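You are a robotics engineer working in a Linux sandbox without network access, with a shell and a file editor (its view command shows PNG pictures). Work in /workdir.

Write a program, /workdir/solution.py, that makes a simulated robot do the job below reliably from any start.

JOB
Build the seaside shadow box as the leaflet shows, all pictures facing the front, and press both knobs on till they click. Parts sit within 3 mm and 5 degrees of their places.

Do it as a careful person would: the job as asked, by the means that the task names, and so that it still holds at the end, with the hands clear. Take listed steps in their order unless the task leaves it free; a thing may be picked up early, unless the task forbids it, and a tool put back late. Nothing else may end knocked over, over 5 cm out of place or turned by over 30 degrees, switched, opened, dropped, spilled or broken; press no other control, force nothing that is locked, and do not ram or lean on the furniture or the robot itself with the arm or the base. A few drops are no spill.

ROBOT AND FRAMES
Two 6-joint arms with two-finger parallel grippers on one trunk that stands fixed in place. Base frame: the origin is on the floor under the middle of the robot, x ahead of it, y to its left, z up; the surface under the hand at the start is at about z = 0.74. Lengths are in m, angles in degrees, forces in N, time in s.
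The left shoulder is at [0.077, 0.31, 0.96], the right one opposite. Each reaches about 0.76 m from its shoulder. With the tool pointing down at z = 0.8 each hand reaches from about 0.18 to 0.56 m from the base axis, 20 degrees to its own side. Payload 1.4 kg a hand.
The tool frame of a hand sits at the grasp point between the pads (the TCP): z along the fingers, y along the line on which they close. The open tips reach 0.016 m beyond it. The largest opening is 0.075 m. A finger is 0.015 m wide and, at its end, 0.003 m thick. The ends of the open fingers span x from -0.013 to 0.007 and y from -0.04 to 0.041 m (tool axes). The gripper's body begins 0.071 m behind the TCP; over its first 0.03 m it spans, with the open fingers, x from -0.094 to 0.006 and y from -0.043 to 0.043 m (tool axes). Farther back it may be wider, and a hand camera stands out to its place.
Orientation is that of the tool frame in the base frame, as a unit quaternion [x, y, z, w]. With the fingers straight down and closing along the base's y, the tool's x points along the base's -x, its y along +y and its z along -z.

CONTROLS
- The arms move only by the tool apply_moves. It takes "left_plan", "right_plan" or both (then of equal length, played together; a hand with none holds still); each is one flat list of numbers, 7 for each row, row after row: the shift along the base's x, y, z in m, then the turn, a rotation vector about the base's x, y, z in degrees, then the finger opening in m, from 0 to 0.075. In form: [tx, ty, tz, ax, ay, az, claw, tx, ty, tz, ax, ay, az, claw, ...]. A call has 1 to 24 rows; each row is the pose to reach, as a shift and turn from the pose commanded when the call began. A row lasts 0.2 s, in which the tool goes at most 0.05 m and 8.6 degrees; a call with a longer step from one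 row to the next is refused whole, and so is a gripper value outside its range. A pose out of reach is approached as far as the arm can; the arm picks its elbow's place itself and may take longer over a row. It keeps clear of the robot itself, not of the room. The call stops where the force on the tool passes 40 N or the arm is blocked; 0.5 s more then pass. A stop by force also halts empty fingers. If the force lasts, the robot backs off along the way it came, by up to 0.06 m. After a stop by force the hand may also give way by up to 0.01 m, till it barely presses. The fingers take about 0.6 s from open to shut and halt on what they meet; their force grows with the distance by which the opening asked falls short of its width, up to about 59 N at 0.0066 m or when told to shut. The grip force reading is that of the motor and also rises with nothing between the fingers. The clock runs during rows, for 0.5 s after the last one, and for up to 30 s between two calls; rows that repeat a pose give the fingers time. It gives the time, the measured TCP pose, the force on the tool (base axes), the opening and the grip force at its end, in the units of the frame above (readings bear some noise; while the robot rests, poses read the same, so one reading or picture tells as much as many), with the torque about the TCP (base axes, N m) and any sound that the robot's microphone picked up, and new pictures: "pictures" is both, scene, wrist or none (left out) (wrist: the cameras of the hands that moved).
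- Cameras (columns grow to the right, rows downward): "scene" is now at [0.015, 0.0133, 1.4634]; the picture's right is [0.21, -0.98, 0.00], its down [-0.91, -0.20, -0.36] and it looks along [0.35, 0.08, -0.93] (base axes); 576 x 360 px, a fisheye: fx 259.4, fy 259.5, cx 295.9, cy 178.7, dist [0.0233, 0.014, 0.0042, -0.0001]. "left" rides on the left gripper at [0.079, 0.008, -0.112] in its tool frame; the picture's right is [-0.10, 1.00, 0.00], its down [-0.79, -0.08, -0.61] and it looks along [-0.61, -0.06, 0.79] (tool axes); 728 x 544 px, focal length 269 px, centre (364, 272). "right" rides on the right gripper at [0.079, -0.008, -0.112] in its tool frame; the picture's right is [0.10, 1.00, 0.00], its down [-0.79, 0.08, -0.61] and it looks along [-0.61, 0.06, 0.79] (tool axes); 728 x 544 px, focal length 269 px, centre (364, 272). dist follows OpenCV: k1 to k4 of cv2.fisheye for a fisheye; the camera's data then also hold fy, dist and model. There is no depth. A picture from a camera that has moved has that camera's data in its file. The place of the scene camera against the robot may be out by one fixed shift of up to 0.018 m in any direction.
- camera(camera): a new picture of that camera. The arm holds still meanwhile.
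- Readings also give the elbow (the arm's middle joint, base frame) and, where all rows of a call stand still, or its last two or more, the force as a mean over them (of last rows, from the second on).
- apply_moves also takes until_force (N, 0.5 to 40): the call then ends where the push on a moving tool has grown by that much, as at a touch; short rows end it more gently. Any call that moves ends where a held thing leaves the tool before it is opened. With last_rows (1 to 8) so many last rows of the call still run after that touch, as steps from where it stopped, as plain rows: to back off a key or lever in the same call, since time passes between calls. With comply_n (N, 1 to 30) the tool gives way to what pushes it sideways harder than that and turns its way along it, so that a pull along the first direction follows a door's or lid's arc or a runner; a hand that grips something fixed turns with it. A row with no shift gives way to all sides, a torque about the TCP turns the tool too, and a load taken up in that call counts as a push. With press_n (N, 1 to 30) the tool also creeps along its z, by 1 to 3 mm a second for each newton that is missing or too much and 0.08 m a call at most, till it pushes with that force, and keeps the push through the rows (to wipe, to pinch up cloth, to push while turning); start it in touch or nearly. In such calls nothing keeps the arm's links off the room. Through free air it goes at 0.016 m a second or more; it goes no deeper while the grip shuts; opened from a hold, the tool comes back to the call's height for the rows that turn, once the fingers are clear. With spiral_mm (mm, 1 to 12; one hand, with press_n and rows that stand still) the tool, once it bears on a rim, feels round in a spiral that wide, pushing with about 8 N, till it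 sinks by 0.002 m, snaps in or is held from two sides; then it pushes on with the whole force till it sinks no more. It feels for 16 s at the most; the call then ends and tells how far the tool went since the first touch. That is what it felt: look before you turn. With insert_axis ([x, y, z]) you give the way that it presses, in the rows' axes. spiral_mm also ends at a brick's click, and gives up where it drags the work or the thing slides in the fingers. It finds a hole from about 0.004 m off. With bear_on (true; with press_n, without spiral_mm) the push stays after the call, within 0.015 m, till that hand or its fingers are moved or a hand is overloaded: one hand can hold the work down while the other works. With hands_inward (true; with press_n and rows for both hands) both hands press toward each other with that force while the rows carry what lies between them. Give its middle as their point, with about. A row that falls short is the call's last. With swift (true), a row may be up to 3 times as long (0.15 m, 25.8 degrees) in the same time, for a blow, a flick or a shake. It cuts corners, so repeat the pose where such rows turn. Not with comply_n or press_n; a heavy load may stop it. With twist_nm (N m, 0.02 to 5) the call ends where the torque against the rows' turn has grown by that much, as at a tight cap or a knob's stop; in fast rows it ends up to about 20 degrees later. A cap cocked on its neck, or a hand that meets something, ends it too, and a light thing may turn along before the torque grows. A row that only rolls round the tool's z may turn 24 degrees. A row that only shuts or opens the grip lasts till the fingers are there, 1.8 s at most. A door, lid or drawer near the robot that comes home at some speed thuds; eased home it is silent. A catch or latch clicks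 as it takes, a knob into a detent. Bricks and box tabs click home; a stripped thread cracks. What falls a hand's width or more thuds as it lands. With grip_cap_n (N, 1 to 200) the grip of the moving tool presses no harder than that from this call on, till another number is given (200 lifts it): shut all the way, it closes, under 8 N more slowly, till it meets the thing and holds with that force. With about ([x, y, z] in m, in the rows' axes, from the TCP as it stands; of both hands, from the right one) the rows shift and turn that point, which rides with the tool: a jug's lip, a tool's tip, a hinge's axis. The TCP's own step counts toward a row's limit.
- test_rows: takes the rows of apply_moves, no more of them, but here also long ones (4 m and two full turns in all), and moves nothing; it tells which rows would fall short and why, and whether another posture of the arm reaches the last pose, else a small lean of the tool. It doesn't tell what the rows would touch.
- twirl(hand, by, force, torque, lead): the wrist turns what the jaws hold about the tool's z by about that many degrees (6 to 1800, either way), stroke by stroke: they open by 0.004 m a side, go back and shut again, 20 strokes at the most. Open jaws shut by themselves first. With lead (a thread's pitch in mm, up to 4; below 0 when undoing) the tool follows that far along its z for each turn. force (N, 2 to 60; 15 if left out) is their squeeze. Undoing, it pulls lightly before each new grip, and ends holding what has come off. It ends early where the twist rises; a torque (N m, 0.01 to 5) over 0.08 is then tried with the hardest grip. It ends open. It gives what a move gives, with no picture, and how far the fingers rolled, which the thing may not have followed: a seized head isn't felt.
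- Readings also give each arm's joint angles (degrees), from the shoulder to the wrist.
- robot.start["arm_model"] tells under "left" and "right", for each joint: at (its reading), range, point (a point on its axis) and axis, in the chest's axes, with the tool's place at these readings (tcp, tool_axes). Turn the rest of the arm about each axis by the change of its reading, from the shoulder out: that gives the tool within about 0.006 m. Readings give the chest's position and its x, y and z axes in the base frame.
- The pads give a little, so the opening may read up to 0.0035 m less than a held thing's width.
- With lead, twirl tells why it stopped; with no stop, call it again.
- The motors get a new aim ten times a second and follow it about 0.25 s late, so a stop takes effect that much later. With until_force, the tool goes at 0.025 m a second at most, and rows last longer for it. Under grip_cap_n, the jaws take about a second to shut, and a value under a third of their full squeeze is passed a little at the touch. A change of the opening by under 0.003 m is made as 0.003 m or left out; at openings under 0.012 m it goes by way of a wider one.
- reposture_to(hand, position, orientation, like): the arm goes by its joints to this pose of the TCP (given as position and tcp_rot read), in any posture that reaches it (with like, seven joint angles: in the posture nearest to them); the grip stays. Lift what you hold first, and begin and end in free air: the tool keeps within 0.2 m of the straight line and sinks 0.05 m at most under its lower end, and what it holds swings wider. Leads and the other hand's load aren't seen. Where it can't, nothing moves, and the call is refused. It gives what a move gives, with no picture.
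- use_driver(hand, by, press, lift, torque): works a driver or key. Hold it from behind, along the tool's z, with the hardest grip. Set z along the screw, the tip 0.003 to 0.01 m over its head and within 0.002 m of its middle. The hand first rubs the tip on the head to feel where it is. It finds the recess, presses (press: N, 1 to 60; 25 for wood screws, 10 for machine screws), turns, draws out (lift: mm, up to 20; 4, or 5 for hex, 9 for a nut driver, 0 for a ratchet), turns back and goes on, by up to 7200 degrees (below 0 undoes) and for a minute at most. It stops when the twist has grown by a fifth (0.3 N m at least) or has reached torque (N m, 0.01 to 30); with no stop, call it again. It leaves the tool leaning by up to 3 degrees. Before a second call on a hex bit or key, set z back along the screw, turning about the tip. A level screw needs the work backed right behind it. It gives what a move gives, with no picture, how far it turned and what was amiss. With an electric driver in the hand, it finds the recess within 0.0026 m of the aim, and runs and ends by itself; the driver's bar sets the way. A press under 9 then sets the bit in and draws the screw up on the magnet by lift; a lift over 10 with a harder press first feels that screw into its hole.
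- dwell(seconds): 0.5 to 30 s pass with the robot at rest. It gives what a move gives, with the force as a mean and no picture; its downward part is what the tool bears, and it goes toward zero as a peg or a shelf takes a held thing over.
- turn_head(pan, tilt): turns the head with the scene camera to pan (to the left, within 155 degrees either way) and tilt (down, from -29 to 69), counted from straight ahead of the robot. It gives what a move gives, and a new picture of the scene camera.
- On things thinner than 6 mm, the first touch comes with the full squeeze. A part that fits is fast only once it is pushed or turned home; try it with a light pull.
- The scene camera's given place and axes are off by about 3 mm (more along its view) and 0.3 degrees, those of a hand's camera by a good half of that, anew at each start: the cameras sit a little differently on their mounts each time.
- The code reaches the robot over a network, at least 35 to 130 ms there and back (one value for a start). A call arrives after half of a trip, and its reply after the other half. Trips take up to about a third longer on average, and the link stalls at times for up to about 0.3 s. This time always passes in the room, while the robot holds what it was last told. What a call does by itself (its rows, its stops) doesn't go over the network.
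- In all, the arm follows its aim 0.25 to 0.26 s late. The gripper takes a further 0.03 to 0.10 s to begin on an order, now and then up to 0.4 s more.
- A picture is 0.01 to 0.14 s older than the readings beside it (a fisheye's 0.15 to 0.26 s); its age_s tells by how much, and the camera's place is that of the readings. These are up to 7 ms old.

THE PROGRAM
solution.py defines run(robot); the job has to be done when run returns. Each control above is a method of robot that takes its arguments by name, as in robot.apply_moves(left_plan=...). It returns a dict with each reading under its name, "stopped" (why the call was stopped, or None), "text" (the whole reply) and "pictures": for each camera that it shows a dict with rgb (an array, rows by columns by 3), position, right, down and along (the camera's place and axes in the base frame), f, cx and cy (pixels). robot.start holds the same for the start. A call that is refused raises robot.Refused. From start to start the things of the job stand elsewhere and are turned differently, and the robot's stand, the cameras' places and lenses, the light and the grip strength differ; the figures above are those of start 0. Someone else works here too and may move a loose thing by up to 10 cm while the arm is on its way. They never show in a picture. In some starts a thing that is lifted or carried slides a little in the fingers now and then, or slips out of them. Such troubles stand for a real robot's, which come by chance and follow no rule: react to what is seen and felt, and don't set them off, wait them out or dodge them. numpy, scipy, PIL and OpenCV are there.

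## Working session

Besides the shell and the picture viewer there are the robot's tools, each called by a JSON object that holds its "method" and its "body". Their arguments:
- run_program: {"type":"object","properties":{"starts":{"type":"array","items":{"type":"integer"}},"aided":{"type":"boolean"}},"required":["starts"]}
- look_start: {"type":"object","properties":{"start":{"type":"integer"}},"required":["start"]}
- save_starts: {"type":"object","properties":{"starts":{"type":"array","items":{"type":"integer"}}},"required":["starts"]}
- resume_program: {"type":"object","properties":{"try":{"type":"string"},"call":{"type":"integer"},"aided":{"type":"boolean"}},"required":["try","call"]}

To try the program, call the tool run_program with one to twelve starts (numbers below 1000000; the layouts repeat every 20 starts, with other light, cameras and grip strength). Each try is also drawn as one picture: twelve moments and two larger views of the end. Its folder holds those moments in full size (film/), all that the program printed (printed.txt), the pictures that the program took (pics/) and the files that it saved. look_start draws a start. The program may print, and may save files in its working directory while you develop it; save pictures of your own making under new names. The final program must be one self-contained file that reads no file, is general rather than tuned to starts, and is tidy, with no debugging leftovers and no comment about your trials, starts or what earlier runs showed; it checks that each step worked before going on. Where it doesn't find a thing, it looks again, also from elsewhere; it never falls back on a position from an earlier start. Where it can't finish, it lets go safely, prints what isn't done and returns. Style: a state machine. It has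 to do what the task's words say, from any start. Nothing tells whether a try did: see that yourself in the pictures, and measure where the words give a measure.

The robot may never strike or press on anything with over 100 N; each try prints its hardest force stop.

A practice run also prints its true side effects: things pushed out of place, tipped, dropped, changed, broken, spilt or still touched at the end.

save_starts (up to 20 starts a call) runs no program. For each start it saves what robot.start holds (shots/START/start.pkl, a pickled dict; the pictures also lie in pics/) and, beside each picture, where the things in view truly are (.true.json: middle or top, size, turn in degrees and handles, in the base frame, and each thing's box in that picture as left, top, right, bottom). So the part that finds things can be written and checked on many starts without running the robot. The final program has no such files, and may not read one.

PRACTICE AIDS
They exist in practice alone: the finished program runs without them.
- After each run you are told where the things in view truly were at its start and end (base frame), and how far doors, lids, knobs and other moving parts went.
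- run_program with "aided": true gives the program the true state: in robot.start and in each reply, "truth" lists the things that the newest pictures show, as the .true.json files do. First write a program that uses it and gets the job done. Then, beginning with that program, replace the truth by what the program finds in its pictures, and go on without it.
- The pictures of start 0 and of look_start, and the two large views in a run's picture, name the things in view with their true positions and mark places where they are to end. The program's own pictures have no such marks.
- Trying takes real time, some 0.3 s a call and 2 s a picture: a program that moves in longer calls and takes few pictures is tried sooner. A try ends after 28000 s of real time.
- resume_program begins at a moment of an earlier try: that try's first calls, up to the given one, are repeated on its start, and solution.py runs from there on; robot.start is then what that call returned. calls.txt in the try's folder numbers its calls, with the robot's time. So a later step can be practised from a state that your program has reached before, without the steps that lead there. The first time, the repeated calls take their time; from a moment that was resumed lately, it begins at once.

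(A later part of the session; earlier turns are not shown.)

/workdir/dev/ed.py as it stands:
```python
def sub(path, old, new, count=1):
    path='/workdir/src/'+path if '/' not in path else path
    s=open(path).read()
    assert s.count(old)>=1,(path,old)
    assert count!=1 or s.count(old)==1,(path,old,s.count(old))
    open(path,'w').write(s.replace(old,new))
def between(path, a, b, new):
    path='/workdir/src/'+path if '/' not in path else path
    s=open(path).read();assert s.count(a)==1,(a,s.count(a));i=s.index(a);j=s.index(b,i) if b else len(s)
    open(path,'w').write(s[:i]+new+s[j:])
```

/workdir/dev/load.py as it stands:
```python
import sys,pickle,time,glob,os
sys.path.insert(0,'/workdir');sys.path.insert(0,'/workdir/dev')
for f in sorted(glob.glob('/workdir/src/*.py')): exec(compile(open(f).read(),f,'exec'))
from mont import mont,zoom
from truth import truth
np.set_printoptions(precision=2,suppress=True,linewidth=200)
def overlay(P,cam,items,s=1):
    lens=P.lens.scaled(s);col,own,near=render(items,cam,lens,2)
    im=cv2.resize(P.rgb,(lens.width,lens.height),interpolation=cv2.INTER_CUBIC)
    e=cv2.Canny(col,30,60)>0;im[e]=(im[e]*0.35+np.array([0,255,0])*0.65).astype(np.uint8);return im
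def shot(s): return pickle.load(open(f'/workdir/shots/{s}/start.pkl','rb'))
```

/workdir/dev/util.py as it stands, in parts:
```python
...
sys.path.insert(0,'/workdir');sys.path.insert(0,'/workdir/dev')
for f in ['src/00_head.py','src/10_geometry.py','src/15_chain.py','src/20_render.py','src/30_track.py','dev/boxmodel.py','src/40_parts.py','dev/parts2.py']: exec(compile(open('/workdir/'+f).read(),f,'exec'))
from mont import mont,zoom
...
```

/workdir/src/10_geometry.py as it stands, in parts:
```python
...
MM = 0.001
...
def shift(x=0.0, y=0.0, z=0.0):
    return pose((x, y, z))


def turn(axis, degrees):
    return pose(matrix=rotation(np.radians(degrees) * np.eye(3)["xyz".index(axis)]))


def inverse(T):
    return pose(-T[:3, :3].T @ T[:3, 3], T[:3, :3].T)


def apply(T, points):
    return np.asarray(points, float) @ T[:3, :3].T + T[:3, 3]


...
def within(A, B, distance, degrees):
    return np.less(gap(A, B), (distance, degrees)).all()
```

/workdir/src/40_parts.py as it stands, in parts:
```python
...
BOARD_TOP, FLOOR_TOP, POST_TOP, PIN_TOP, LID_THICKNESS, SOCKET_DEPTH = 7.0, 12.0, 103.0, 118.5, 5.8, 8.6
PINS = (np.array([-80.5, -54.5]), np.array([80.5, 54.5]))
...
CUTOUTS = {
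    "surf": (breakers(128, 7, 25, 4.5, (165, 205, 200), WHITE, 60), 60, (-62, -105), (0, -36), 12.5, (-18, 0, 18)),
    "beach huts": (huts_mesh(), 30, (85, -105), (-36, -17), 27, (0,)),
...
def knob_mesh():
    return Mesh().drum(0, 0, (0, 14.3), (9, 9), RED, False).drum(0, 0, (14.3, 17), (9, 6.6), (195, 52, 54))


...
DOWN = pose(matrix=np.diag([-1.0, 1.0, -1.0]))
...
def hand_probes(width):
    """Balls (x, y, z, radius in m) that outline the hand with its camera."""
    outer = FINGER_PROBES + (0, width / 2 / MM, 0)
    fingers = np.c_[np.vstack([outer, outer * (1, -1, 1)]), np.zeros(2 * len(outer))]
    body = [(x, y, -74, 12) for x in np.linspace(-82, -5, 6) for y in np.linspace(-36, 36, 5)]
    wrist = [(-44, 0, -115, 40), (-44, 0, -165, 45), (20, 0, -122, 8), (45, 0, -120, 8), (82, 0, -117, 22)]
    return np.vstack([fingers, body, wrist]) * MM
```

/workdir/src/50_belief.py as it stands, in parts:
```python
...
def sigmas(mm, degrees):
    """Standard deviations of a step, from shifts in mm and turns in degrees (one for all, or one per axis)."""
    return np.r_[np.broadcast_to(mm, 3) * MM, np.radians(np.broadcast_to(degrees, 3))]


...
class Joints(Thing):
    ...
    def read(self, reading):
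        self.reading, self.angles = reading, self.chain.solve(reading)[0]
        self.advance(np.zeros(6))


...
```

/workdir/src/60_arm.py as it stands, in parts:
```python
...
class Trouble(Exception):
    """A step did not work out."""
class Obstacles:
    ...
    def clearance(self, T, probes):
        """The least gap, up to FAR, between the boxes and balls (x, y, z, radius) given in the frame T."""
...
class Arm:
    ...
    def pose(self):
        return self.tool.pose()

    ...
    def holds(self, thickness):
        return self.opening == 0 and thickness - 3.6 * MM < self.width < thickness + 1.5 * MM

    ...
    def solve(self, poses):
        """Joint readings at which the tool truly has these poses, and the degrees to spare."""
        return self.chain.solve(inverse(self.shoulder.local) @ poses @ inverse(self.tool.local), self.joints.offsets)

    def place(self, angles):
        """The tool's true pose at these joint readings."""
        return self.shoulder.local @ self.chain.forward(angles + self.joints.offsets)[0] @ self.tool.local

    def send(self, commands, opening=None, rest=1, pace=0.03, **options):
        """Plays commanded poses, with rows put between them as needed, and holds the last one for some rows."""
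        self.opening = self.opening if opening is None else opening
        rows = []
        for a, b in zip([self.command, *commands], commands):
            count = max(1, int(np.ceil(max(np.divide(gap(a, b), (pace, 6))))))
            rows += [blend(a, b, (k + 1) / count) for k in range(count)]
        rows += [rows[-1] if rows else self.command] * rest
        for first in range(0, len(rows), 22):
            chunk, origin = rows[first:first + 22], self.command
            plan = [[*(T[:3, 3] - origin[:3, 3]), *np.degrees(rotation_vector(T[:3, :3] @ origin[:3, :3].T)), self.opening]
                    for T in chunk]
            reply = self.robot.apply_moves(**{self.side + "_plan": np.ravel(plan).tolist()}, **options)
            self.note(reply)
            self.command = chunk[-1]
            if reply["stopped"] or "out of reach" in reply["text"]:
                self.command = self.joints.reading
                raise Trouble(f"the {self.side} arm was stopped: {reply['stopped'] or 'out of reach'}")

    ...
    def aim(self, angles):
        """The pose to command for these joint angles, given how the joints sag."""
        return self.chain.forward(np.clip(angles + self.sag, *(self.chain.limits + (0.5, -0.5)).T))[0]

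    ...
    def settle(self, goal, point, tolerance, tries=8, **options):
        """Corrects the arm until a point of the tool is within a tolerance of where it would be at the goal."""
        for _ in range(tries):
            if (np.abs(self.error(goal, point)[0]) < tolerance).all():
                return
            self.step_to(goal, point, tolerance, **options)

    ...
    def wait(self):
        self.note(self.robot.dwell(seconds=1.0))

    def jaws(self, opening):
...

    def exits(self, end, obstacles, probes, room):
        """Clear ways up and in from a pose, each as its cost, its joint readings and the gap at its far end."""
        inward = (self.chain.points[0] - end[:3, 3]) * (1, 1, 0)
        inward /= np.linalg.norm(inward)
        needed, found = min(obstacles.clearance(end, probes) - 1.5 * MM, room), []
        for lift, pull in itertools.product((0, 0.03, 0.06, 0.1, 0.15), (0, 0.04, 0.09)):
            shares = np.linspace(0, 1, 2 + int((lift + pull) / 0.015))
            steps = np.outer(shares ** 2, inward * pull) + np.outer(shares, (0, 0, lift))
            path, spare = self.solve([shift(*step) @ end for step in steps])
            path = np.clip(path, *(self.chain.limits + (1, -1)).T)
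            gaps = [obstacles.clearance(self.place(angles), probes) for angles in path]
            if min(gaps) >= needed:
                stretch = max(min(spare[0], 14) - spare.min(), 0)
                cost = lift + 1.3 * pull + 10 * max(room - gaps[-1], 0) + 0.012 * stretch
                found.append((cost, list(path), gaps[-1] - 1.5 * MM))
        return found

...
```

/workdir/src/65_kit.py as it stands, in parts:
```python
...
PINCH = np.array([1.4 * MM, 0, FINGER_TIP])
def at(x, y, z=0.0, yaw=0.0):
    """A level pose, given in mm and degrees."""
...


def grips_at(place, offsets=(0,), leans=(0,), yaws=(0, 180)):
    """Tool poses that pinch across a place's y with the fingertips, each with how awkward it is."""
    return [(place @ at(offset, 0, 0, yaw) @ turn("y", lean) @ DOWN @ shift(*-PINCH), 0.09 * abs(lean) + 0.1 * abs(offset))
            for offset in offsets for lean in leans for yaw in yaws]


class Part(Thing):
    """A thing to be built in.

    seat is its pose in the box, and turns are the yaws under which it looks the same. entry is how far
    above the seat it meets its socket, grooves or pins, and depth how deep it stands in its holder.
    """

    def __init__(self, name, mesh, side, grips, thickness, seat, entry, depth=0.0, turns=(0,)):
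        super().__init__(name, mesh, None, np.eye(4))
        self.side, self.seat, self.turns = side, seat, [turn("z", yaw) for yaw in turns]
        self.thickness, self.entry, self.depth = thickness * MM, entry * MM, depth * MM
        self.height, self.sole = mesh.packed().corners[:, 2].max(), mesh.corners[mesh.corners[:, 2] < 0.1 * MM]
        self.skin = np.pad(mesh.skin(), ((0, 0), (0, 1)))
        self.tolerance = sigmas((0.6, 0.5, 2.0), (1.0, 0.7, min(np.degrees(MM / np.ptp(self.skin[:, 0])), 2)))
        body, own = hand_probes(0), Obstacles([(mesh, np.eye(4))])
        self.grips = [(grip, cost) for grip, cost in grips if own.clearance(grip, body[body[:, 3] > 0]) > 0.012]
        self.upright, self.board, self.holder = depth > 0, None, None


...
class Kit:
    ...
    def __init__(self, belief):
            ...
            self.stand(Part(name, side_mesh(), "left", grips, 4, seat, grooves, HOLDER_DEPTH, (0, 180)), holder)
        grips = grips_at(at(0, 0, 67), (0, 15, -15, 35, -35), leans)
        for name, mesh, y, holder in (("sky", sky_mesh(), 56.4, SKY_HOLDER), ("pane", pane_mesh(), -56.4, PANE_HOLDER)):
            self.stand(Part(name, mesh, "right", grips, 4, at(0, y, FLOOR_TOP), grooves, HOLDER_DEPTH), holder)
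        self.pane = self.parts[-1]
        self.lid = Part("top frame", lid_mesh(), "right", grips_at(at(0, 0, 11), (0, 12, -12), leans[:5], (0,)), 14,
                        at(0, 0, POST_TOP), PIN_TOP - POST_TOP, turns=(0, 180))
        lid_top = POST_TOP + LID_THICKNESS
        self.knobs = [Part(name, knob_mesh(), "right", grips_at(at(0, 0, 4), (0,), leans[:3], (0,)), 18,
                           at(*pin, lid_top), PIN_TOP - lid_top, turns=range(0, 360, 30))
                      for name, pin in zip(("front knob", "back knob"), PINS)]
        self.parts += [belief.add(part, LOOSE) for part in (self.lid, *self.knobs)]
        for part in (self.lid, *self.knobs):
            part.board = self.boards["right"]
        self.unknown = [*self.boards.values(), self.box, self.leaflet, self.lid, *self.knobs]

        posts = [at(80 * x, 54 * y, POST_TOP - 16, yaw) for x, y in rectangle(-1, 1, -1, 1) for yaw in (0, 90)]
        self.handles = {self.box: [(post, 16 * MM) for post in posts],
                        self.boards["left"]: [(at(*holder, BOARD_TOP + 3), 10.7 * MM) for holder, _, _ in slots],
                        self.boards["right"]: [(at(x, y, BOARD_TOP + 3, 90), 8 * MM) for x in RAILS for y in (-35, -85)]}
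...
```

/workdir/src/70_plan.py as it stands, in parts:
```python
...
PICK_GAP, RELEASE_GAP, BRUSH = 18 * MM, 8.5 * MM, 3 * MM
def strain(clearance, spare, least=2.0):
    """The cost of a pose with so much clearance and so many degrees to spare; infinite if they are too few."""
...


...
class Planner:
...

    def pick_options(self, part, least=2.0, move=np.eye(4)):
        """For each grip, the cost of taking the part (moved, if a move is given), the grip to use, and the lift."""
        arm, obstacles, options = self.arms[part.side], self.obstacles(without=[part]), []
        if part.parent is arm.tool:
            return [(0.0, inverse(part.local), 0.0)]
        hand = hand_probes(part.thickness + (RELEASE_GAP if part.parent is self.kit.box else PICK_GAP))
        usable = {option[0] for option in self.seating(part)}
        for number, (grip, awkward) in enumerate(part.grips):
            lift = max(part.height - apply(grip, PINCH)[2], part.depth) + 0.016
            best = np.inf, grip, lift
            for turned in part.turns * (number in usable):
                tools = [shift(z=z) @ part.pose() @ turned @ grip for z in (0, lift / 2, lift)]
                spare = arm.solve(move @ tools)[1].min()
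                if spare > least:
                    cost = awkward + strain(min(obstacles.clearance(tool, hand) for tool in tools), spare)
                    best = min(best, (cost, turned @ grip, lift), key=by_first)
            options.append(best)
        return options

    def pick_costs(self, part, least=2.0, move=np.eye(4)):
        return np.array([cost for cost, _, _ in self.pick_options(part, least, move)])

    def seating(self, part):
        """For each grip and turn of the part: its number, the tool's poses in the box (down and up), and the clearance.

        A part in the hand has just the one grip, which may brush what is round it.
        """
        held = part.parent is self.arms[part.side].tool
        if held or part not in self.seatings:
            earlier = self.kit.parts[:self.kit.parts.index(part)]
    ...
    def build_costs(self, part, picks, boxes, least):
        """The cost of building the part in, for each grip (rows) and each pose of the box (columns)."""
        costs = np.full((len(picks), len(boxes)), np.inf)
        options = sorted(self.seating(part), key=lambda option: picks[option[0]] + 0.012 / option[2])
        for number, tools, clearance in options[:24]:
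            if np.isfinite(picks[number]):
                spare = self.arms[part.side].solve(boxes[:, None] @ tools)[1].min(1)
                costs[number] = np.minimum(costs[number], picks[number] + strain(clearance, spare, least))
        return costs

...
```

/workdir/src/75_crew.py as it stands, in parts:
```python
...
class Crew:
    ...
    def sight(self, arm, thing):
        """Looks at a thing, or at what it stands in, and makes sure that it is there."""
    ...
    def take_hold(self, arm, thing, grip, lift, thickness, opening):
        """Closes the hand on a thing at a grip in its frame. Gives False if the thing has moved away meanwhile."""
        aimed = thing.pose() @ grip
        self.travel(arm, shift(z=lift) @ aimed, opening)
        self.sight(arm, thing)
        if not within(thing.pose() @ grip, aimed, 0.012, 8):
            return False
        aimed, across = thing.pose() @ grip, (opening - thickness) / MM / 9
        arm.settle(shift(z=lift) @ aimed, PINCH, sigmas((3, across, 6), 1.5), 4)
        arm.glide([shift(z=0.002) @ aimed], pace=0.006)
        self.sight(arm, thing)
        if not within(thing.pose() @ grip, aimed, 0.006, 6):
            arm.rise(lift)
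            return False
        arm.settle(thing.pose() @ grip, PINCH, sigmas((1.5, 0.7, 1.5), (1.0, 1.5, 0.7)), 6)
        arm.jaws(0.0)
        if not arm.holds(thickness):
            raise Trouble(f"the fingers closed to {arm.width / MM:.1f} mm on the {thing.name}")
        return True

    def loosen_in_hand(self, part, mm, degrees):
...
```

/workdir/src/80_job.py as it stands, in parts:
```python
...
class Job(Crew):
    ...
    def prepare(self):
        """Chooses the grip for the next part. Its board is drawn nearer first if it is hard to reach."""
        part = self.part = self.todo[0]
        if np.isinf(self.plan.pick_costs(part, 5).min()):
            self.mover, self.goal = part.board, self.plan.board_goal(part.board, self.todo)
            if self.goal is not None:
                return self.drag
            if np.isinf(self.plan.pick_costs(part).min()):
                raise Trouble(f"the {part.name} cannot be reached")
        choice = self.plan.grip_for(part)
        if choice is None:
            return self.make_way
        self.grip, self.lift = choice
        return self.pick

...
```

```bash
cd /workdir && cp -r src src_021 && python3 - <<'E'
exec(open('/workdir/dev/ed.py').read())
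between('65_kit.py','def grips_at','class Part','''def grips_at(place, offsets=(0,), leans=(0,), yaws=(0, 180)):
    """Tool poses that pinch across a place's y, each with how awkward it is. The fingertips reach down to the place."""
    return [(place @ at(offset, 0, 5.2 * abs(np.sin(np.radians(lean))), yaw) @ turn("y", lean) @ DOWN @ shift(*-PINCH),
             0.09 * abs(lean) + 0.1 * abs(offset)) for offset in offsets for lean in leans for yaw in yaws]


''')
sub('40_parts.py','(0, -36), 12.5,','(0, -36), 13.5,')
between('65_kit.py','        self.knobs = [Part','        self.parts += [belief','''        grips = [(grip, awkward + height / 2) for height in (4, 8)
                 for grip, awkward in grips_at(at(0, 0, height), (0,), leans[:5], (0, 15))]
        self.knobs = [Part(name, knob_mesh(), "right", grips, 18, at(*pin, lid_top), PIN_TOP - lid_top,
                           turns=range(0, 360, 30)) for name, pin in zip(("front knob", "back knob"), PINS)]
''')
between('70_plan.py','    def pick_options','    def pick_costs','''    def pick_options(self, part, least=2.0, move=np.eye(4)):
        """For each grip, the cost of taking the part (moved, if a move is given), the grip to use, and the lift."""
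        arm, obstacles, options = self.arms[part.side], self.obstacles(without=[part]), []
        if part.parent is arm.tool:
            return [(0.0, inverse(part.local), 0.0)]
        shut, narrow, wide = (hand_probes(part.thickness + extra) for extra in (0, RELEASE_GAP, PICK_GAP))

        def cost_of(tools, spare):
            """Where there is little room the fingers open less, and beside a loose part they may brush a thing."""
            inner = obstacles.clearance(tools[0], shut)
            room = min(inner, *(obstacles.clearance(tool, wide) for tool in tools))
            if room > 6 * MM:
                return strain(room, spare)
            room = min(inner, *(obstacles.clearance(tool, narrow) for tool in tools))
            return min(2 + strain(room, spare), 12 + strain(room + BRUSH * (part.parent is None), spare))

        usable = {option[0] for option in self.seating(part)}
        for number, (grip, awkward) in enumerate(part.grips):
            lift = max(part.height - apply(grip, PINCH)[2], part.depth) + 0.016
            best = np.inf, grip, lift
            for turned in part.turns * (number in usable):
                tools = [shift(z=z) @ part.pose() @ turned @ grip for z in (0, lift / 2, lift)]
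                spare = arm.solve(move @ tools)[1].min()
                if spare > least:
                    best = min(best, (awkward + cost_of(tools, spare), turned @ grip, lift), key=by_first)
            options.append(best)
        return options

''')
sub('70_plan.py','options[:24]','options[:48]')
between('60_arm.py','        for lift, pull in itertools.product((0, 0.03','            path = np.clip(path','''        for lift, pull, power in itertools.product((0, 0.03, 0.06, 0.1, 0.15), (0, 0.04, 0.09), (2, 0.7)):
            if power < 1 and not (lift and pull):
                continue
            shares = np.linspace(0, 1, 2 + int((lift + pull) / 0.015))
            steps = np.outer(shares ** power, inward * pull) + np.outer(shares, (0, 0, lift))
            path, spare = self.solve([shift(*step) @ end for step in steps])
''')
between('60_arm.py','                stretch = max(min(spare[0], 14)','                found.append','''                stretch = np.maximum(np.minimum(spare[0], (14, 3)) - spare.min(), 0) @ (0.012, 0.06)
                cost = lift + 1.3 * pull + 10 * max(room - gaps[-1], 0) + stretch
''')
sub('60_arm.py','''                self.command = self.joints.reading
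                raise''','''                self.wait()
                self.command = self.aim(self.joints.angles)
                raise''')
sub('80_job.py','pick_costs(part, 5)','pick_costs(part, 6.5)')
sub('75_crew.py','''        arm.settle(thing.pose() @ grip, PINCH, sigmas((1.5, 0.7, 1.5), (1.0, 1.5, 0.7)), 6)
        arm.jaws(0.0)
        if not arm.holds(thickness):
            raise Trouble(f"the fingers closed to {arm.width / MM:.1f} mm on the {thing.name}")
        return True
''','''        for higher in (0, 2.5 * MM):
            arm.settle(shift(z=higher) @ thing.pose() @ grip, PINCH, sigmas((1.5, 0.7, 1.5), (1.0, 1.5, 0.7)), 6)
            arm.jaws(0.0)
            if arm.holds(thickness):
                return True
            closed = arm.width
            arm.jaws(opening)
            self.sight(arm, thing)
            if closed < thickness or not within(thing.pose() @ grip, aimed, 0.006, 6):
                break
        raise Trouble(f"the fingers closed to {closed / MM:.1f} mm on the {thing.name}")
''')
E
./build.sh dev/dbg.py; cat dev/pl.py; (time python3 dev/pl.py 0,1,2,3,4,5,6,7,8,9) 2>&1 | tail -50
```

```text
2742 solution.py
exec(open('/workdir/dev/load.py').read())
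class R: pass
def setup(s):
    rb=R();rb.start=shot(s);belief=Belief();arms={k:Arm(rb,belief,k) for k in('left','right')};kit=Kit(belief)
    T={}
    for t in truth(s):T.setdefault(t['name'],[]).append(t)
    def lp(t,z=0.74): return shift(t['centre'][0],t['centre'][1],z)@turn('z',t['yaw'])
    kit.box.local=lp(T['shadow box frame'][0])
    kit.boards['left'].local=lp(T['big wheel cutout'][0])@at(-15,-10);kit.boards['right'].local=lp(T['sky panel'][0])@at(30,-115)
    kit.lid.local=lp(T['top frame'][0],T['top frame'][0]['centre'][2]-0.014)
    for k,t in zip(kit.knobs,T['corner knob']):k.local=lp(t,0.747)
    b=kit.box.local;mid=(kit.boards['left'].local+kit.boards['right'].local)/2
    kit.leaflet.local=shift(max(mid[0,3]+0.18,b[0,3]+0.11),mid[1,3],0.74)@turn('z',-90)
    kit.unknown=[]
    pl=Planner(kit,arms);pl.homes={b:b.pose() for b in kit.boards.values()}
    for a,sg in zip(arms.values(),(1,-1)):
        g=shift(0.186,0.48*sg,0.99)@turn('z',55*sg)@DOWN;a.joints.read(g)
    return kit,arms,pl
def fmt(T): return '(%.2f,%.2f,%.0f)'%(T[0,3],T[1,3],heading(T))
def drag(pl,thing,goal):
    for k in range(4):
        tr=pl.track(thing,goal);h=pl.haul(thing,tr)
        if not h: print(' NOHAUL',end='');return
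        print(' [%s %s t%.0f n%d room%.0f]'%(thing.name[:3],h[0].side[0],h[2]*1000,h[3],pl.floor(thing).clearance(thing,tr).min()*1000),end='')
        thing.local=tr[h[3]-1]
        if h[3]==len(tr):break
    print('->'+fmt(thing.local),end='')
if __name__=='__main__':
  LOOK=len(sys.argv)>2
  for s in map(int,sys.argv[1].split(',')):
    t0=time.time();kit,arms,pl=setup(s);print('==',s,fmt(kit.box.local),end=' ')
    stand=np.eye(4);shifts=0
    for i,part in enumerate(kit.parts):
        for it in range(7):
            g=None
            if shifts<5 and not within(kit.box.pose(),stand,0.015,8):
                stand=kit.box.pose();t1=time.time();goal=pl.box_goal(kit.parts[i:],3+2*shifts+len(kit.with_riders(kit.box)));print(' ARR%.0fs'%(time.time()-t1),end='')
                if goal is not None: shifts+=1;drag(pl,kit.box,goal)
                continue
            if np.isinf(pl.pick_costs(part,5).min()):
                g=pl.board_goal(part.board,kit.parts[i:])
                if g is not None:
                    print(' pull%.0f'%(gap(g,part.board.local)[0]*1000),end='')
                    for p in (kit.lid,*kit.knobs):
                        if part.side=='right':kit.belief.attach(p,part.board)
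                    drag(pl,part.board,g);continue
                print(' NOPULL',end='')
            g=pl.grip_for(part)
            if g:break
            goal=pl.box_goal(kit.parts[i:])
            if goal is None: print(' NOGOAL',part.name,end='');break
            drag(pl,kit.box,goal)
        if isinstance(g,tuple):
            G=g[0];c=pl.seat_option(part,inverse(G))
            tool=kit.box.pose()@c[1]@G;print(' %s(%.0f,%.0f,s%.0f,o%.0f/%.0f)'%(part.name[:3],apply(G,PINCH)[0]*1000,np.degrees(np.arcsin(G[2,0])),arms[part.side].solve([tool,shift(z=c[2])@tool])[1].min(),(pl.opening(part,part.pose()@G,g[1])-part.thickness)*1000,(pl.opening(part,tool,g[1])-part.thickness)*1000),end='')
            if part.thickness<0.005 and LOOK:
                a=arms[part.side];o=[x for x in arms.values() if x is not a][0];keep=a.joints.reading;part.parent,part.local=a.tool,inverse(G);a.width,a.opening=0.003,0
                seated=kit.box.pose()@c[1]@G;hv=max([z for z in np.arange(c[2],0.1325-c[1][2,3],0.005) if a.solve(shift(z=z)@seated)[1]>4],default=c[2])
                a.joints.read(shift(z=hv)@seated);t1=time.time();L=pl.lookouts(o,a,part,seated)
                if L:
                    moved=gap(L[0],o.pose())[0]>1e-4;o.joints.read(L[0]);v=o.camera.pose()[:3,3]-apply(part.pose(),(0,0,part.height/2));d=np.linalg.norm(v)
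                    print('{%s f%.2f d%.2f n%d}'%('M' if moved else '',-v@part.pose()[:3,1]/d,d,len(L)),end='')
                else: print('{NOLOOK}',end='')
                a.joints.read(keep);a.width=a.opening=0.022
        else: print(' FAIL',part.name,end='')
        part.parent,part.local=kit.box,part.seat
    print(' %.0fs'%(time.time()-t0))
== 0 (0.36,-0.12,119)  ARR4s [box r t16 n37 room32]->(0.33,-0.04,38) ARR2s sur(0,-15,s16,o24/24) bea(0,0,s30,o24/12) boa(0,-15,s29,o24/18) wav(0,0,s29,o24/8) pie(-12,0,s32,o24/8) lig(0,-15,s32,o24/18) big(0,0,s28,o24/24) lef(0,-15,s21,o24/24) rig(0,-15,s21,o24/24) sky(0,-15,s27,o24/8) pan(0,-15,s28,o24/24) top(0,0,s20,o24/24) fro(0,0,s31,o24/24) bac(0,0,s15,o24/24) 9s
== 1 (0.53,-0.14,-23)  ARR3s [box r t16 n37 room28]->(0.40,-0.07,0) ARR1s sur(0,-30,s22,o24/24) bea(0,-15,s27,o24/12) boa(0,-30,s26,o24/24) wav(0,-15,s21,o24/8) pie(-12,-15,s37,o24/12) lig(0,-30,s38,o24/24) big(0,-15,s26,o24/24) pull30 [cut l t11 n37 room40]->(0.46,0.17,-92) lef(0,-30,s37,o24/24) rig(0,-45,s9,o24/18) pull20 [pan r t8 n37 room56]->(0.46,-0.44,-83) sky(0,-30,s35,o24/8) pan(0,-15,s26,o24/24) top(0,0,s15,o24/24) fro(0,0,s31,o24/24) bac(0,-15,s9,o24/24) 7s
== 2 (0.38,-0.08,-69)  ARR4s [box r t16 n37 room24]->(0.32,-0.07,15) ARR1s sur(0,-15,s16,o24/24) bea(0,0,s25,o24/12) boa(0,-15,s28,o24/18) wav(0,0,s14,o24/8) pie(-12,0,s30,o24/12) lig(0,-15,s31,o24/18) big(0,-15,s30,o24/24) lef(0,-15,s22,o24/24) rig(0,-30,s35,o24/18) sky(0,-15,s25,o24/8) pan(0,0,s13,o24/24) top(0,0,s25,o24/24) fro(0,0,s32,o24/24) bac(0,0,s19,o24/24) 7s
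== 3 (0.44,-0.12,-64)  ARR4s [box r t16 n37 room20]->(0.31,-0.07,0) ARR2s sur(0,-15,s25,o24/24) bea(0,0,s27,o24/12) boa(0,-15,s34,o24/18) wav(0,-15,s41,o24/8) pie(-12,0,s31,o24/12) lig(0,-15,s35,o24/18) big(0,-15,s35,o24/24) lef(0,-15,s24,o24/24) rig(0,-30,s27,o24/18) sky(0,-15,s21,o24/8) pan(0,0,s14,o24/24) top(0,0,s25,o24/24) fro(-0,0,s32,o24/24) bac(0,0,s18,o24/24) 8s
== 4 (0.46,0.09,-83)  ARR4s [box l t16 n37 room25]->(0.34,0.08,-105) ARR2s sur(0,-15,s41,o24/24) bea(0,-15,s47,o24/12) boa(0,0,s39,o24/8) wav(0,0,s12,o24/8) pie(-12,0,s20,o24/8) lig(0,0,s30,o24/12) big(0,0,s13,o24/24) lef(0,0,s12,o24/24) rig(0,-15,s23,o24/24) sky(0,-30,s35,o24/8) pan(0,-15,s18,o24/24) top(0,-15,s28,o24/24) fro(0,15,s9,o24/24) bac(0,0,s21,o24/24) 8s
== 5 (0.42,-0.07,174)  ARR4s [box r t16 n37 room32]->(0.33,-0.04,-142) ARR2s sur(0,-15,s26,o24/24) bea(0,0,s28,o24/12) boa(0,0,s31,o24/24) wav(0,0,s27,o24/8) pie(-12,0,s24,o24/8) lig(0,-15,s24,o24/18) big(0,0,s15,o24/24) lef(0,-15,s20,o24/24) rig(0,-15,s21,o24/24) sky(0,-15,s28,o24/8) pan(0,-15,s26,o24/24) top(0,0,s20,o24/24) fro(0,0,s15,o24/24) bac(0,0,s31,o24/24) 8s
== 6 (0.51,-0.17,33)  ARR3s [box r t16 n37 room20]->(0.38,-0.09,0) ARR1s sur(0,-30,s21,o24/24) bea(0,-15,s28,o24/12) boa(0,-30,s27,o24/24) wav(0,-15,s23,o24/8) pie(-12,-15,s36,o24/12) lig(0,-30,s40,o24/24) big(0,-15,s26,o24/24) pull30 [cut l t11 n37 room24]->(0.45,0.14,-88) lef(0,-30,s38,o24/24) rig(0,-45,s17,o24/18) pull20 [pan r t8 n37 room48]->(0.45,-0.44,-88) sky(0,-30,s37,o24/8) pan(0,-15,s27,o24/24) top(0,0,s19,o24/24) fro(0,0,s31,o24/24) bac(0,0,s11,o24/24) 7s
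== 7 (0.39,-0.06,139)  ARR4s [box l t16 n37 room20]->(0.33,-0.04,38) ARR2s sur(0,-15,s15,o24/24) bea(0,0,s29,o24/12) boa(0,0,s27,o24/8) wav(0,0,s27,o24/8) pie(-12,0,s31,o24/8) lig(0,0,s29,o24/12) big(0,0,s27,o24/24) lef(0,-15,s21,o24/24) rig(0,-15,s20,o24/24) sky(0,-15,s27,o24/8) pan(0,-15,s28,o24/24) top(0,0,s20,o24/24) fro(0,0,s31,o24/24) bac(0,0,s15,o24/24) 8s
== 8 (0.47,0.07,-93)  ARR4s [box l t16 n37 room20]->(0.39,0.04,-112) ARR2s sur(0,-15,s33,o24/24) bea(0,0,s36,o24/12) boa(0,0,s13,o24/24) wav(0,0,s18,o24/8) pie(-12,0,s25,o24/8) lig(0,0,s19,o24/12) big(0,0,s19,o24/24) lef(0,-15,s25,o24/24) rig(0,-15,s17,o24/24) sky(0,-30,s34,o24/8) pan(0,-15,s17,o24/24) top(0,-15,s27,o24/24) fro(0,15,s8,o24/24) bac(0,0,s21,o24/24) 8s
== 9 (0.46,-0.01,-132)  ARR5s [box r t16 n37 room37]->(0.37,0.01,-135) ARR3s sur(0,-30,s22,o24/24) bea(0,0,s27,o24/12) boa(0,0,s32,o24/24) wav(0,0,s28,o24/8) pie(-12,0,s25,o24/8) lig(0,0,s24,o24/12) big(0,0,s16,o24/24) lef(0,-15,s21,o24/24) rig(0,-15,s22,o24/24) sky(0,-15,s20,o24/8) pan(0,-15,s20,o24/24) top(0,-15,s34,o24/24) fro(0,15,s12,o24/24) bac(0,0,s26,o24/24) 10s

real	1m20.016s
user	1m20.015s
sys	0m0.331s
```

```bash
cd /workdir && sed -i 's/pick_costs(part,5)/pick_costs(part,6.5)/' dev/pl.py && (python3 dev/pl.py 10,11,12,13,14 > /tmp/pl1.txt 2>&1 & python3 dev/pl.py 15,16,17,18,19,1,6 > /tmp/pl2.txt 2>&1; wait); cat /tmp/pl1.txt /tmp/pl2.txt; (python3 dev/mock.py 4 > /tmp/m4.txt 2>&1 & python3 dev/mock.py 10 > /tmp/m10.txt 2>&1; wait); tail -n 5 /tmp/m4.txt /tmp/m10.txt
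```

```text
== 10 (0.47,-0.10,57)  ARR4s [box r t16 n37 room24]->(0.39,-0.03,8) ARR1s sur(0,-15,s17,o24/24) bea(0,0,s22,o24/12) boa(0,-15,s22,o24/18) wav(0,-15,s35,o24/8) pie(-12,0,s28,o24/12) lig(0,-15,s31,o24/18) big(0,-15,s32,o24/24) pull20 [cut l t11 n37 room24]->(0.46,0.20,-89) lef(0,-30,s43,o24/24) rig(0,-30,s12,o24/18) sky(0,-45,s56,o24/8) pan(0,-15,s25,o24/24) top(-12,-30,s55,o24/24) fro(0,0,s30,o24/24) [box r t14 n37 room24]->(0.42,-0.11,8) ARR1s bac(0,-15,s18,o24/24) 10s
== 11 (0.48,-0.04,-143)  ARR4s [box r t16 n37 room24]->(0.36,-0.03,-128) ARR2s sur(0,-15,s28,o24/24) bea(0,-15,s33,o24/12) boa(0,-15,s34,o24/18) wav(0,0,s24,o24/8) pie(-12,0,s23,o24/12) lig(0,0,s14,o24/12) big(0,0,s12,o24/24) lef(0,-15,s21,o24/24) rig(0,-15,s13,o24/24) sky(0,-15,s23,o24/8) pan(0,-15,s26,o24/24) top(0,0,s15,o24/24) fro(0,0,s12,o24/24) bac(-0,0,s28,o24/24) 8s
== 12 (0.50,-0.00,-161)  ARR5s [box r t16 n37 room12]->(0.38,0.01,-135) ARR3s sur(0,-15,s25,o24/24) bea(0,0,s27,o24/12) boa(0,0,s31,o24/24) wav(0,0,s27,o24/8) pie(-12,0,s24,o24/8) lig(0,0,s23,o24/12) big(0,0,s15,o24/24) lef(0,-15,s20,o24/24) rig(0,-15,s21,o24/24) sky(0,-15,s20,o24/8) pan(0,-15,s20,o24/24) top(0,-15,s35,o24/24) fro(0,15,s12,o24/24) bac(-0,0,s27,o24/24) 10s
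== 13 (0.45,0.07,-158)  ARR4s [box l t16 n37 room28]->(0.33,0.04,-180) ARR2s sur(0,-30,s46,o24/24) bea(0,-15,s51,o24/12) boa(0,0,s40,o24/24) wav(0,0,s36,o24/8) pie(-12,-15,s44,o24/12) lig(0,0,s34,o24/24) big(0,0,s22,o24/24) lef(0,-15,s13,o24/24) rig(0,-15,s28,o24/24) sky(0,-15,s22,o24/8) pan(0,-30,s21,o24/24) top(0,0,s13,o24/24) fro(0,15,s10,o24/24) bac(0,0,s29,o24/24) 7s
== 14 (0.46,-0.13,50)  ARR4s [box r t16 n37 room32]->(0.36,-0.06,30) ARR1s sur(0,-30,s10,o24/24) bea(0,0,s22,o24/12) boa(0,-15,s23,o24/18) wav(0,0,s23,o24/8) pie(-12,0,s27,o24/12) lig(0,-15,s27,o24/18) big(0,0,s22,o24/24) lef(0,-15,s17,o24/24) rig(0,-30,s39,o24/18) sky(0,-15,s25,o24/8) pan(0,-15,s27,o24/24) top(0,0,s18,o24/24) fro(0,0,s30,o24/24) bac(0,0,s12,o24/24) 7s
== 15 (0.51,-0.03,-19)  ARR4s [box r t16 n37 room20]->(0.40,-0.01,60) ARR1s sur(0,-30,s15,o24/24) bea(0,-15,s11,o24/12) boa(0,0,s22,o24/24) wav(0,0,s20,o24/8) pie(-12,0,s22,o24/8) lig(0,0,s27,o24/12) big(0,0,s22,o24/24) lef(0,-30,s38,o24/24) pull20 [cut l t11 n37 room24]->(0.46,0.26,-87) rig(0,-15,s19,o24/24) pull60 [pan r t8 n37 room32]->(0.43,-0.33,-90) sky(0,-15,s22,o24/8) pan(0,-15,s13,o24/24) top(0,-15,s33,o24/24) fro(0,0,s24,o24/24) bac(0,-15,s9,o24/24) 8s
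== 16 (0.49,-0.03,-92)  ARR5s [box r t16 n37 room36]->(0.36,-0.01,-120) ARR3s sur(0,-15,s32,o24/24) bea(0,-15,s39,o24/12) boa(0,-15,s38,o24/18) wav(0,0,s19,o24/8) pie(-12,0,s25,o24/8) lig(0,0,s17,o24/12) big(0,0,s18,o24/24) lef(0,-15,s24,o24/24) rig(0,-15,s15,o24/24) sky(0,-15,s19,o24/8) pan(0,-15,s25,o24/24) top(0,0,s12,o24/24) fro(0,0,s10,o24/24) bac(0,0,s27,o24/24) 10s
== 17 (0.46,-0.07,-120)  ARR4s [box r t16 n37 room20]->(0.34,-0.06,-120) ARR1s sur(0,-15,s31,o24/24) bea(0,-15,s39,o24/12) boa(0,-15,s36,o24/18) wav(0,0,s12,o24/8) pie(-12,0,s22,o24/12) lig(0,-15,s22,o24/18) big(0,0,s12,o24/24) lef(0,-15,s22,o24/24) rig(0,-30,s35,o24/24) sky(0,-15,s25,o24/8) pan(0,0,s9,o24/24) top(0,0,s21,o24/24) fro(0,0,s19,o24/24) bac(0,0,s29,o24/24) 8s
== 18 (0.37,-0.02,-5)  ARR5s sur(0,-15,s29,o24/24) bea(0,0,s27,o24/12) boa(0,-15,s36,o24/18) wav(0,-15,s44,o24/8) pie(-12,0,s29,o24/12) lig(0,-15,s36,o24/18) big(0,-15,s37,o24/24) lef(0,-15,s23,o24/24) rig(0,-45,s33,o24/18) sky(0,-30,s26,o24/8) pan(0,-15,s23,o24/24) top(0,0,s15,o24/24) fro(-0,0,s30,o24/24) bac(0,-15,s6,o24/24) 7s
== 19 (0.58,0.06,-89)  ARR4s [box l t16 n37 room36]->(0.37,0.05,-90) ARR1s sur(0,-15,s41,o24/24) bea(0,0,s39,o24/12) boa(0,-15,s47,o24/18) wav(0,-15,s48,o24/8) pie(-12,0,s34,o24/12) lig(0,0,s19,o24/12) big(0,-15,s32,o24/24) pull30 [cut l t11 n37 room44]->(0.47,0.33,-90) lef(0,-15,s28,o24/24) rig(0,-30,s31,o24/24) pull20 [pan r t8 n37 room84]->(0.44,-0.26,-92) sky(0,-30,s14,o24/8) pan(0,-15,s18,o24/24) top(0,-15,s24,o24/24) fro(0,-15,s11,o24/24) bac(0,0,s15,o24/24) 8s
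== 1 (0.53,-0.14,-23)  ARR3s [box r t16 n37 room28]->(0.40,-0.07,0) ARR1s sur(0,-30,s22,o24/24) bea(0,-15,s27,o24/12) boa(0,-30,s26,o24/24) wav(0,-15,s21,o24/8) pie(-12,-15,s37,o24/12) lig(0,-30,s38,o24/24) big(0,-15,s26,o24/24) pull30 [cut l t11 n37 room40]->(0.46,0.17,-92) lef(0,-30,s37,o24/24) rig(0,-45,s9,o24/18) pull20 [pan r t8 n37 room56]->(0.46,-0.44,-83) sky(0,-30,s35,o24/8) pan(0,-15,s26,o24/24) top(0,0,s15,o24/24) fro(0,0,s31,o24/24) bac(0,-15,s9,o24/24) 7s
== 6 (0.51,-0.17,33)  ARR3s [box r t16 n37 room20]->(0.38,-0.09,0) ARR1s sur(0,-30,s21,o24/24) bea(0,-15,s28,o24/12) boa(0,-30,s27,o24/24) wav(0,-15,s23,o24/8) pie(-12,-15,s36,o24/12) lig(0,-30,s40,o24/24) big(0,-15,s26,o24/24) pull30 [cut l t11 n37 room24]->(0.45,0.14,-88) lef(0,-30,s38,o24/24) rig(0,-45,s17,o24/18) pull20 [pan r t8 n37 room48]->(0.45,-0.44,-88) sky(0,-30,s37,o24/8) pan(0,-15,s27,o24/24) top(0,0,s19,o24/24) fro(0,0,s31,o24/24) bac(0,0,s11,o24/24) 7s
==> /tmp/m4.txt <==
The shadow box is built, and both knobs have clicked.
left: 0 real 192 s

==> /tmp/m10.txt <==
Trouble: the sky does not go in.
Trouble: the box is not in sight.
Trouble: the sky does not go in.
The shadow box is built, and both knobs have clicked.
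left: 0 real 240 s
```

{"method": "run_program", "body": {"starts": [4,9,8,10], "aided": true}}

```text
start 4: the program ran to its end; ended at 1139 s after 627 calls; force stops 0; side effects: none; picture: runs/022_start4/film.png
truly, at the start (base frame, m): shadow box frame middle [0.462, 0.087, 0.8], turned -83.0 degrees; surf cutout middle [0.344, 0.413, 0.76], turned -91.0 degrees; beach hut cutout middle [0.341, 0.266, 0.77], turned -91.0 degrees; boat cutout middle [0.396, 0.265, 0.778], turned -91.0 degrees; wave cutout middle [0.399, 0.412, 0.765], turned -91.0 degrees; pier cutout middle [0.46, 0.423, 0.778], turned -91.0 degrees; lighthouse cutout middle [0.456, 0.253, 0.791], turned -91.0 degrees; big wheel cutout middle [0.458, 0.333, 0.791], turned -91.0 degrees; striped side panel middle [0.534, 0.413, 0.792], turned -91.0 degrees; striped side panel middle [0.532, 0.281, 0.792], turned -91.0 degrees; sky panel middle [0.52, -0.203, 0.792], turned -91.0 degrees; clear pane middle [0.465, -0.201, 0.792], turned -91.0 degrees; top frame middle [0.298, -0.136, 0.764], turned -105.0 degrees; corner knob middle [0.318, -0.333, 0.756], turned -91.0 degrees; corner knob middle [0.383, -0.335, 0.756], turned -91.0 degrees; panel board middle [0.405, -0.23, 0.75], turned -91.0 degrees
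truly, at the end (base frame, m): shadow box frame middle [0.412, 0.04, 0.8], turned -112.0 degrees; surf cutout middle [0.378, 0.053, 0.766], turned -112.0 degrees; beach hut cutout middle [0.409, 0.08, 0.776], turned -112.0 degrees; boat cutout middle [0.382, 0.011, 0.784], turned -112.0 degrees; wave cutout middle [0.412, 0.04, 0.771], turned -112.0 degrees; pier cutout middle [0.441, 0.063, 0.784], turned -112.0 degrees; lighthouse cutout middle [0.413, -0.012, 0.797], turned -112.0 degrees; big wheel cutout middle [0.444, 0.023, 0.797], turned -112.0 degrees; striped side panel middle [0.381, -0.036, 0.798], turned 158.0 degrees; striped side panel middle [0.443, 0.116, 0.798], turned -22.0 degrees; sky panel middle [0.463, 0.019, 0.798], turned -112.0 degrees; clear pane middle [0.359, 0.061, 0.798], turned -112.0 degrees; top frame middle [0.411, 0.04, 0.858], turned -112.0 degrees; corner knob middle [0.391, 0.135, 0.859], turned 156.0 degrees; red tape gun middle [0.449, -0.578, 0.769], turned 0.0 degrees; cutout board middle [0.447, 0.348, 0.75], turned -91.0 degrees
truly, parts that move: brown carton left bottom flap turns from 90 (shut) to 0 (open) degrees: 0 at the start, 0 to 0 on the way, 0 at the end
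The shadow box is built, and both knobs have clicked.
left: 0 real 1450 s

start 9: the program ran to its end; ended at 464 s after 245 calls; force stops 0; side effects: none; picture: runs/022_start9/film.png
truly, at the start (base frame, m): shadow box frame middle [0.456, -0.013, 0.8], turned -132.0 degrees; surf cutout middle [0.33, 0.399, 0.76], turned -89.0 degrees; beach hut cutout middle [0.332, 0.252, 0.77], turned -89.0 degrees; boat cutout middle [0.387, 0.253, 0.778], turned -89.0 degrees; wave cutout middle [0.385, 0.4, 0.765], turned -89.0 degrees; pier cutout middle [0.445, 0.413, 0.778], turned -89.0 degrees; lighthouse cutout middle [0.447, 0.243, 0.791], turned -89.0 degrees; big wheel cutout middle [0.446, 0.323, 0.791], turned -89.0 degrees; striped side panel middle [0.52, 0.405, 0.792], turned -89.0 degrees; striped side panel middle [0.522, 0.273, 0.792], turned -89.0 degrees; sky panel middle [0.539, -0.291, 0.792], turned -92.0 degrees; clear pane middle [0.484, -0.289, 0.792], turned -92.0 degrees; top frame middle [0.351, -0.221, 0.761], turned -179.0 degrees; corner knob middle [0.313, -0.416, 0.756], turned 60.0 degrees; corner knob middle [0.48, -0.417, 0.756], turned 9.0 degrees; panel board middle [0.422, -0.316, 0.75], turned -92.0 degrees
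truly, at the end (base frame, m): shadow box frame middle [0.382, -0.012, 0.8], turned -135.0 degrees; surf cutout middle [0.357, 0.013, 0.766], turned -136.0 degrees; beach hut cutout middle [0.395, 0.026, 0.776], turned -135.0 degrees; boat cutout middle [0.343, -0.027, 0.784], turned -135.0 degrees; wave cutout middle [0.382, -0.012, 0.772], turned -135.0 degrees; pier cutout middle [0.433, -0.018, 0.763], turned -144.0 degrees; lighthouse cutout middle [0.448, 0.243, 0.791], turned -89.0 degrees; big wheel cutout middle [0.447, 0.323, 0.791], turned -89.0 degrees; striped side panel middle [0.521, 0.405, 0.792], turned -89.0 degrees; striped side panel middle [0.522, 0.273, 0.792], turned -89.0 degrees; sky panel middle [0.539, -0.291, 0.792], turned -92.0 degrees; clear pane middle [0.484, -0.289, 0.792], turned -92.0 degrees; top frame middle [0.351, -0.221, 0.761], turned -179.0 degrees; corner knob middle [0.313, -0.416, 0.756], turned 60.0 degrees; corner knob middle [0.48, -0.417, 0.756], turned 9.0 degrees; cutout board middle [0.437, 0.338, 0.75], turned -89.0 degrees
Trouble: the right arm was stopped: out of reach.
Trouble: the left arm was stopped: out of reach.
Trouble: the left arm was stopped: out of reach.
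Trouble: the left arm was stopped: out of reach.
Trouble: the left arm was stopped: out of reach.
Trouble: the left arm was stopped: out of reach.
Trouble: the left arm was stopped: out of reach.
Trouble: the left arm was stopped: out of reach.
Not done: pier, lighthouse, big wheel, left side panel, right side panel, sky, pane, top frame, front knob, back knob.
left: 10 real 415 s

start 8: the program ran to its end; ended at 1178 s after 637 calls; force stops 0; side effects: none; picture: runs/022_start8/film.png
truly, at the start (base frame, m): shadow box frame middle [0.475, 0.075, 0.8], turned -93.0 degrees; surf cutout middle [0.331, 0.394, 0.76], turned -92.0 degrees; beach hut cutout middle [0.326, 0.247, 0.77], turned -92.0 degrees; boat cutout middle [0.381, 0.245, 0.778], turned -92.0 degrees; wave cutout middle [0.386, 0.392, 0.765], turned -92.0 degrees; pier cutout middle [0.447, 0.403, 0.778], turned -92.0 degrees; lighthouse cutout middle [0.44, 0.233, 0.791], turned -92.0 degrees; big wheel cutout middle [0.443, 0.313, 0.791], turned -92.0 degrees; striped side panel middle [0.521, 0.391, 0.792], turned -92.0 degrees; striped side panel middle [0.516, 0.259, 0.792], turned -92.0 degrees; sky panel middle [0.557, -0.223, 0.792], turned -91.0 degrees; clear pane middle [0.502, -0.223, 0.792], turned -91.0 degrees; top frame middle [0.36, -0.192, 0.769], turned 129.0 degrees; corner knob middle [0.355, -0.356, 0.756], turned -91.0 degrees; corner knob middle [0.515, -0.339, 0.756], turned -171.0 degrees; panel board middle [0.442, -0.252, 0.75], turned -91.0 degrees
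truly, at the end (base frame, m): shadow box frame middle [0.345, 0.06, 0.8], turned -90.0 degrees; surf cutout middle [0.309, 0.06, 0.766], turned -90.0 degrees; beach hut cutout middle [0.328, 0.096, 0.776], turned -90.0 degrees; boat cutout middle [0.328, 0.022, 0.784], turned -90.0 degrees; wave cutout middle [0.346, 0.06, 0.771], turned -90.0 degrees; pier cutout middle [0.364, 0.092, 0.784], turned -90.0 degrees; lighthouse cutout middle [0.366, 0.012, 0.797], turned -90.0 degrees; big wheel cutout middle [0.382, 0.056, 0.797], turned -90.0 degrees; striped side panel middle [0.344, -0.022, 0.798], turned 180.0 degrees; striped side panel middle [0.345, 0.142, 0.798], turned -1.0 degrees; sky panel middle [0.401, 0.06, 0.798], turned -90.0 degrees; clear pane middle [0.288, 0.06, 0.798], turned -90.0 degrees; top frame middle [0.345, 0.06, 0.858], turned -90.0 degrees; corner knob middle [0.291, 0.141, 0.859], turned -61.0 degrees; corner knob middle [0.399, -0.021, 0.859], turned 38.0 degrees; red tape gun middle [0.449, -0.577, 0.769], turned 0.0 degrees
The shadow box is built, and both knobs have clicked.
left: 0 real 1586 s

start 10: the program ran to its end; ended at 1039 s after 582 calls; force stops 0; side effects: none; picture: runs/022_start10/film.png
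truly, at the start (base frame, m): shadow box frame middle [0.469, -0.1, 0.8], turned 57.0 degrees; surf cutout middle [0.373, 0.266, 0.76], turned -89.0 degrees; beach hut cutout middle [0.375, 0.119, 0.77], turned -89.0 degrees; boat cutout middle [0.43, 0.12, 0.778], turned -89.0 degrees; wave cutout middle [0.428, 0.267, 0.765], turned -89.0 degrees; pier cutout middle [0.488, 0.28, 0.778], turned -89.0 degrees; lighthouse cutout middle [0.49, 0.11, 0.791], turned -89.0 degrees; big wheel cutout middle [0.489, 0.19, 0.791], turned -89.0 degrees; striped side panel middle [0.563, 0.272, 0.792], turned -89.0 degrees; striped side panel middle [0.565, 0.14, 0.792], turned -89.0 degrees; sky panel middle [0.576, -0.397, 0.792], turned -88.0 degrees; clear pane middle [0.521, -0.398, 0.792], turned -88.0 degrees; top frame middle [0.4, -0.326, 0.761], turned 77.0 degrees; corner knob middle [0.379, -0.537, 0.756], turned -88.0 degrees; corner knob middle [0.489, -0.516, 0.756], turned 39.0 degrees; panel board middle [0.461, -0.43, 0.75], turned -88.0 degrees
truly, at the end (base frame, m): shadow box frame middle [0.377, -0.054, 0.8], turned -1.0 degrees; surf cutout middle [0.377, -0.09, 0.766], turned -1.0 degrees; striped side panel middle [0.46, -0.056, 0.798], turned -91.0 degrees; striped side panel middle [0.295, -0.053, 0.798], turned -91.0 degrees; top frame middle [0.378, -0.053, 0.858], turned -1.0 degrees; corner knob middle [0.296, -0.107, 0.859], turned 1.0 degrees; corner knob middle [0.459, -0.001, 0.859], turned 98.0 degrees; panel board middle [0.461, -0.43, 0.75], turned -88.0 degrees
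The shadow box is built, and both knobs have clicked.
left: 0 real 1280 s
```

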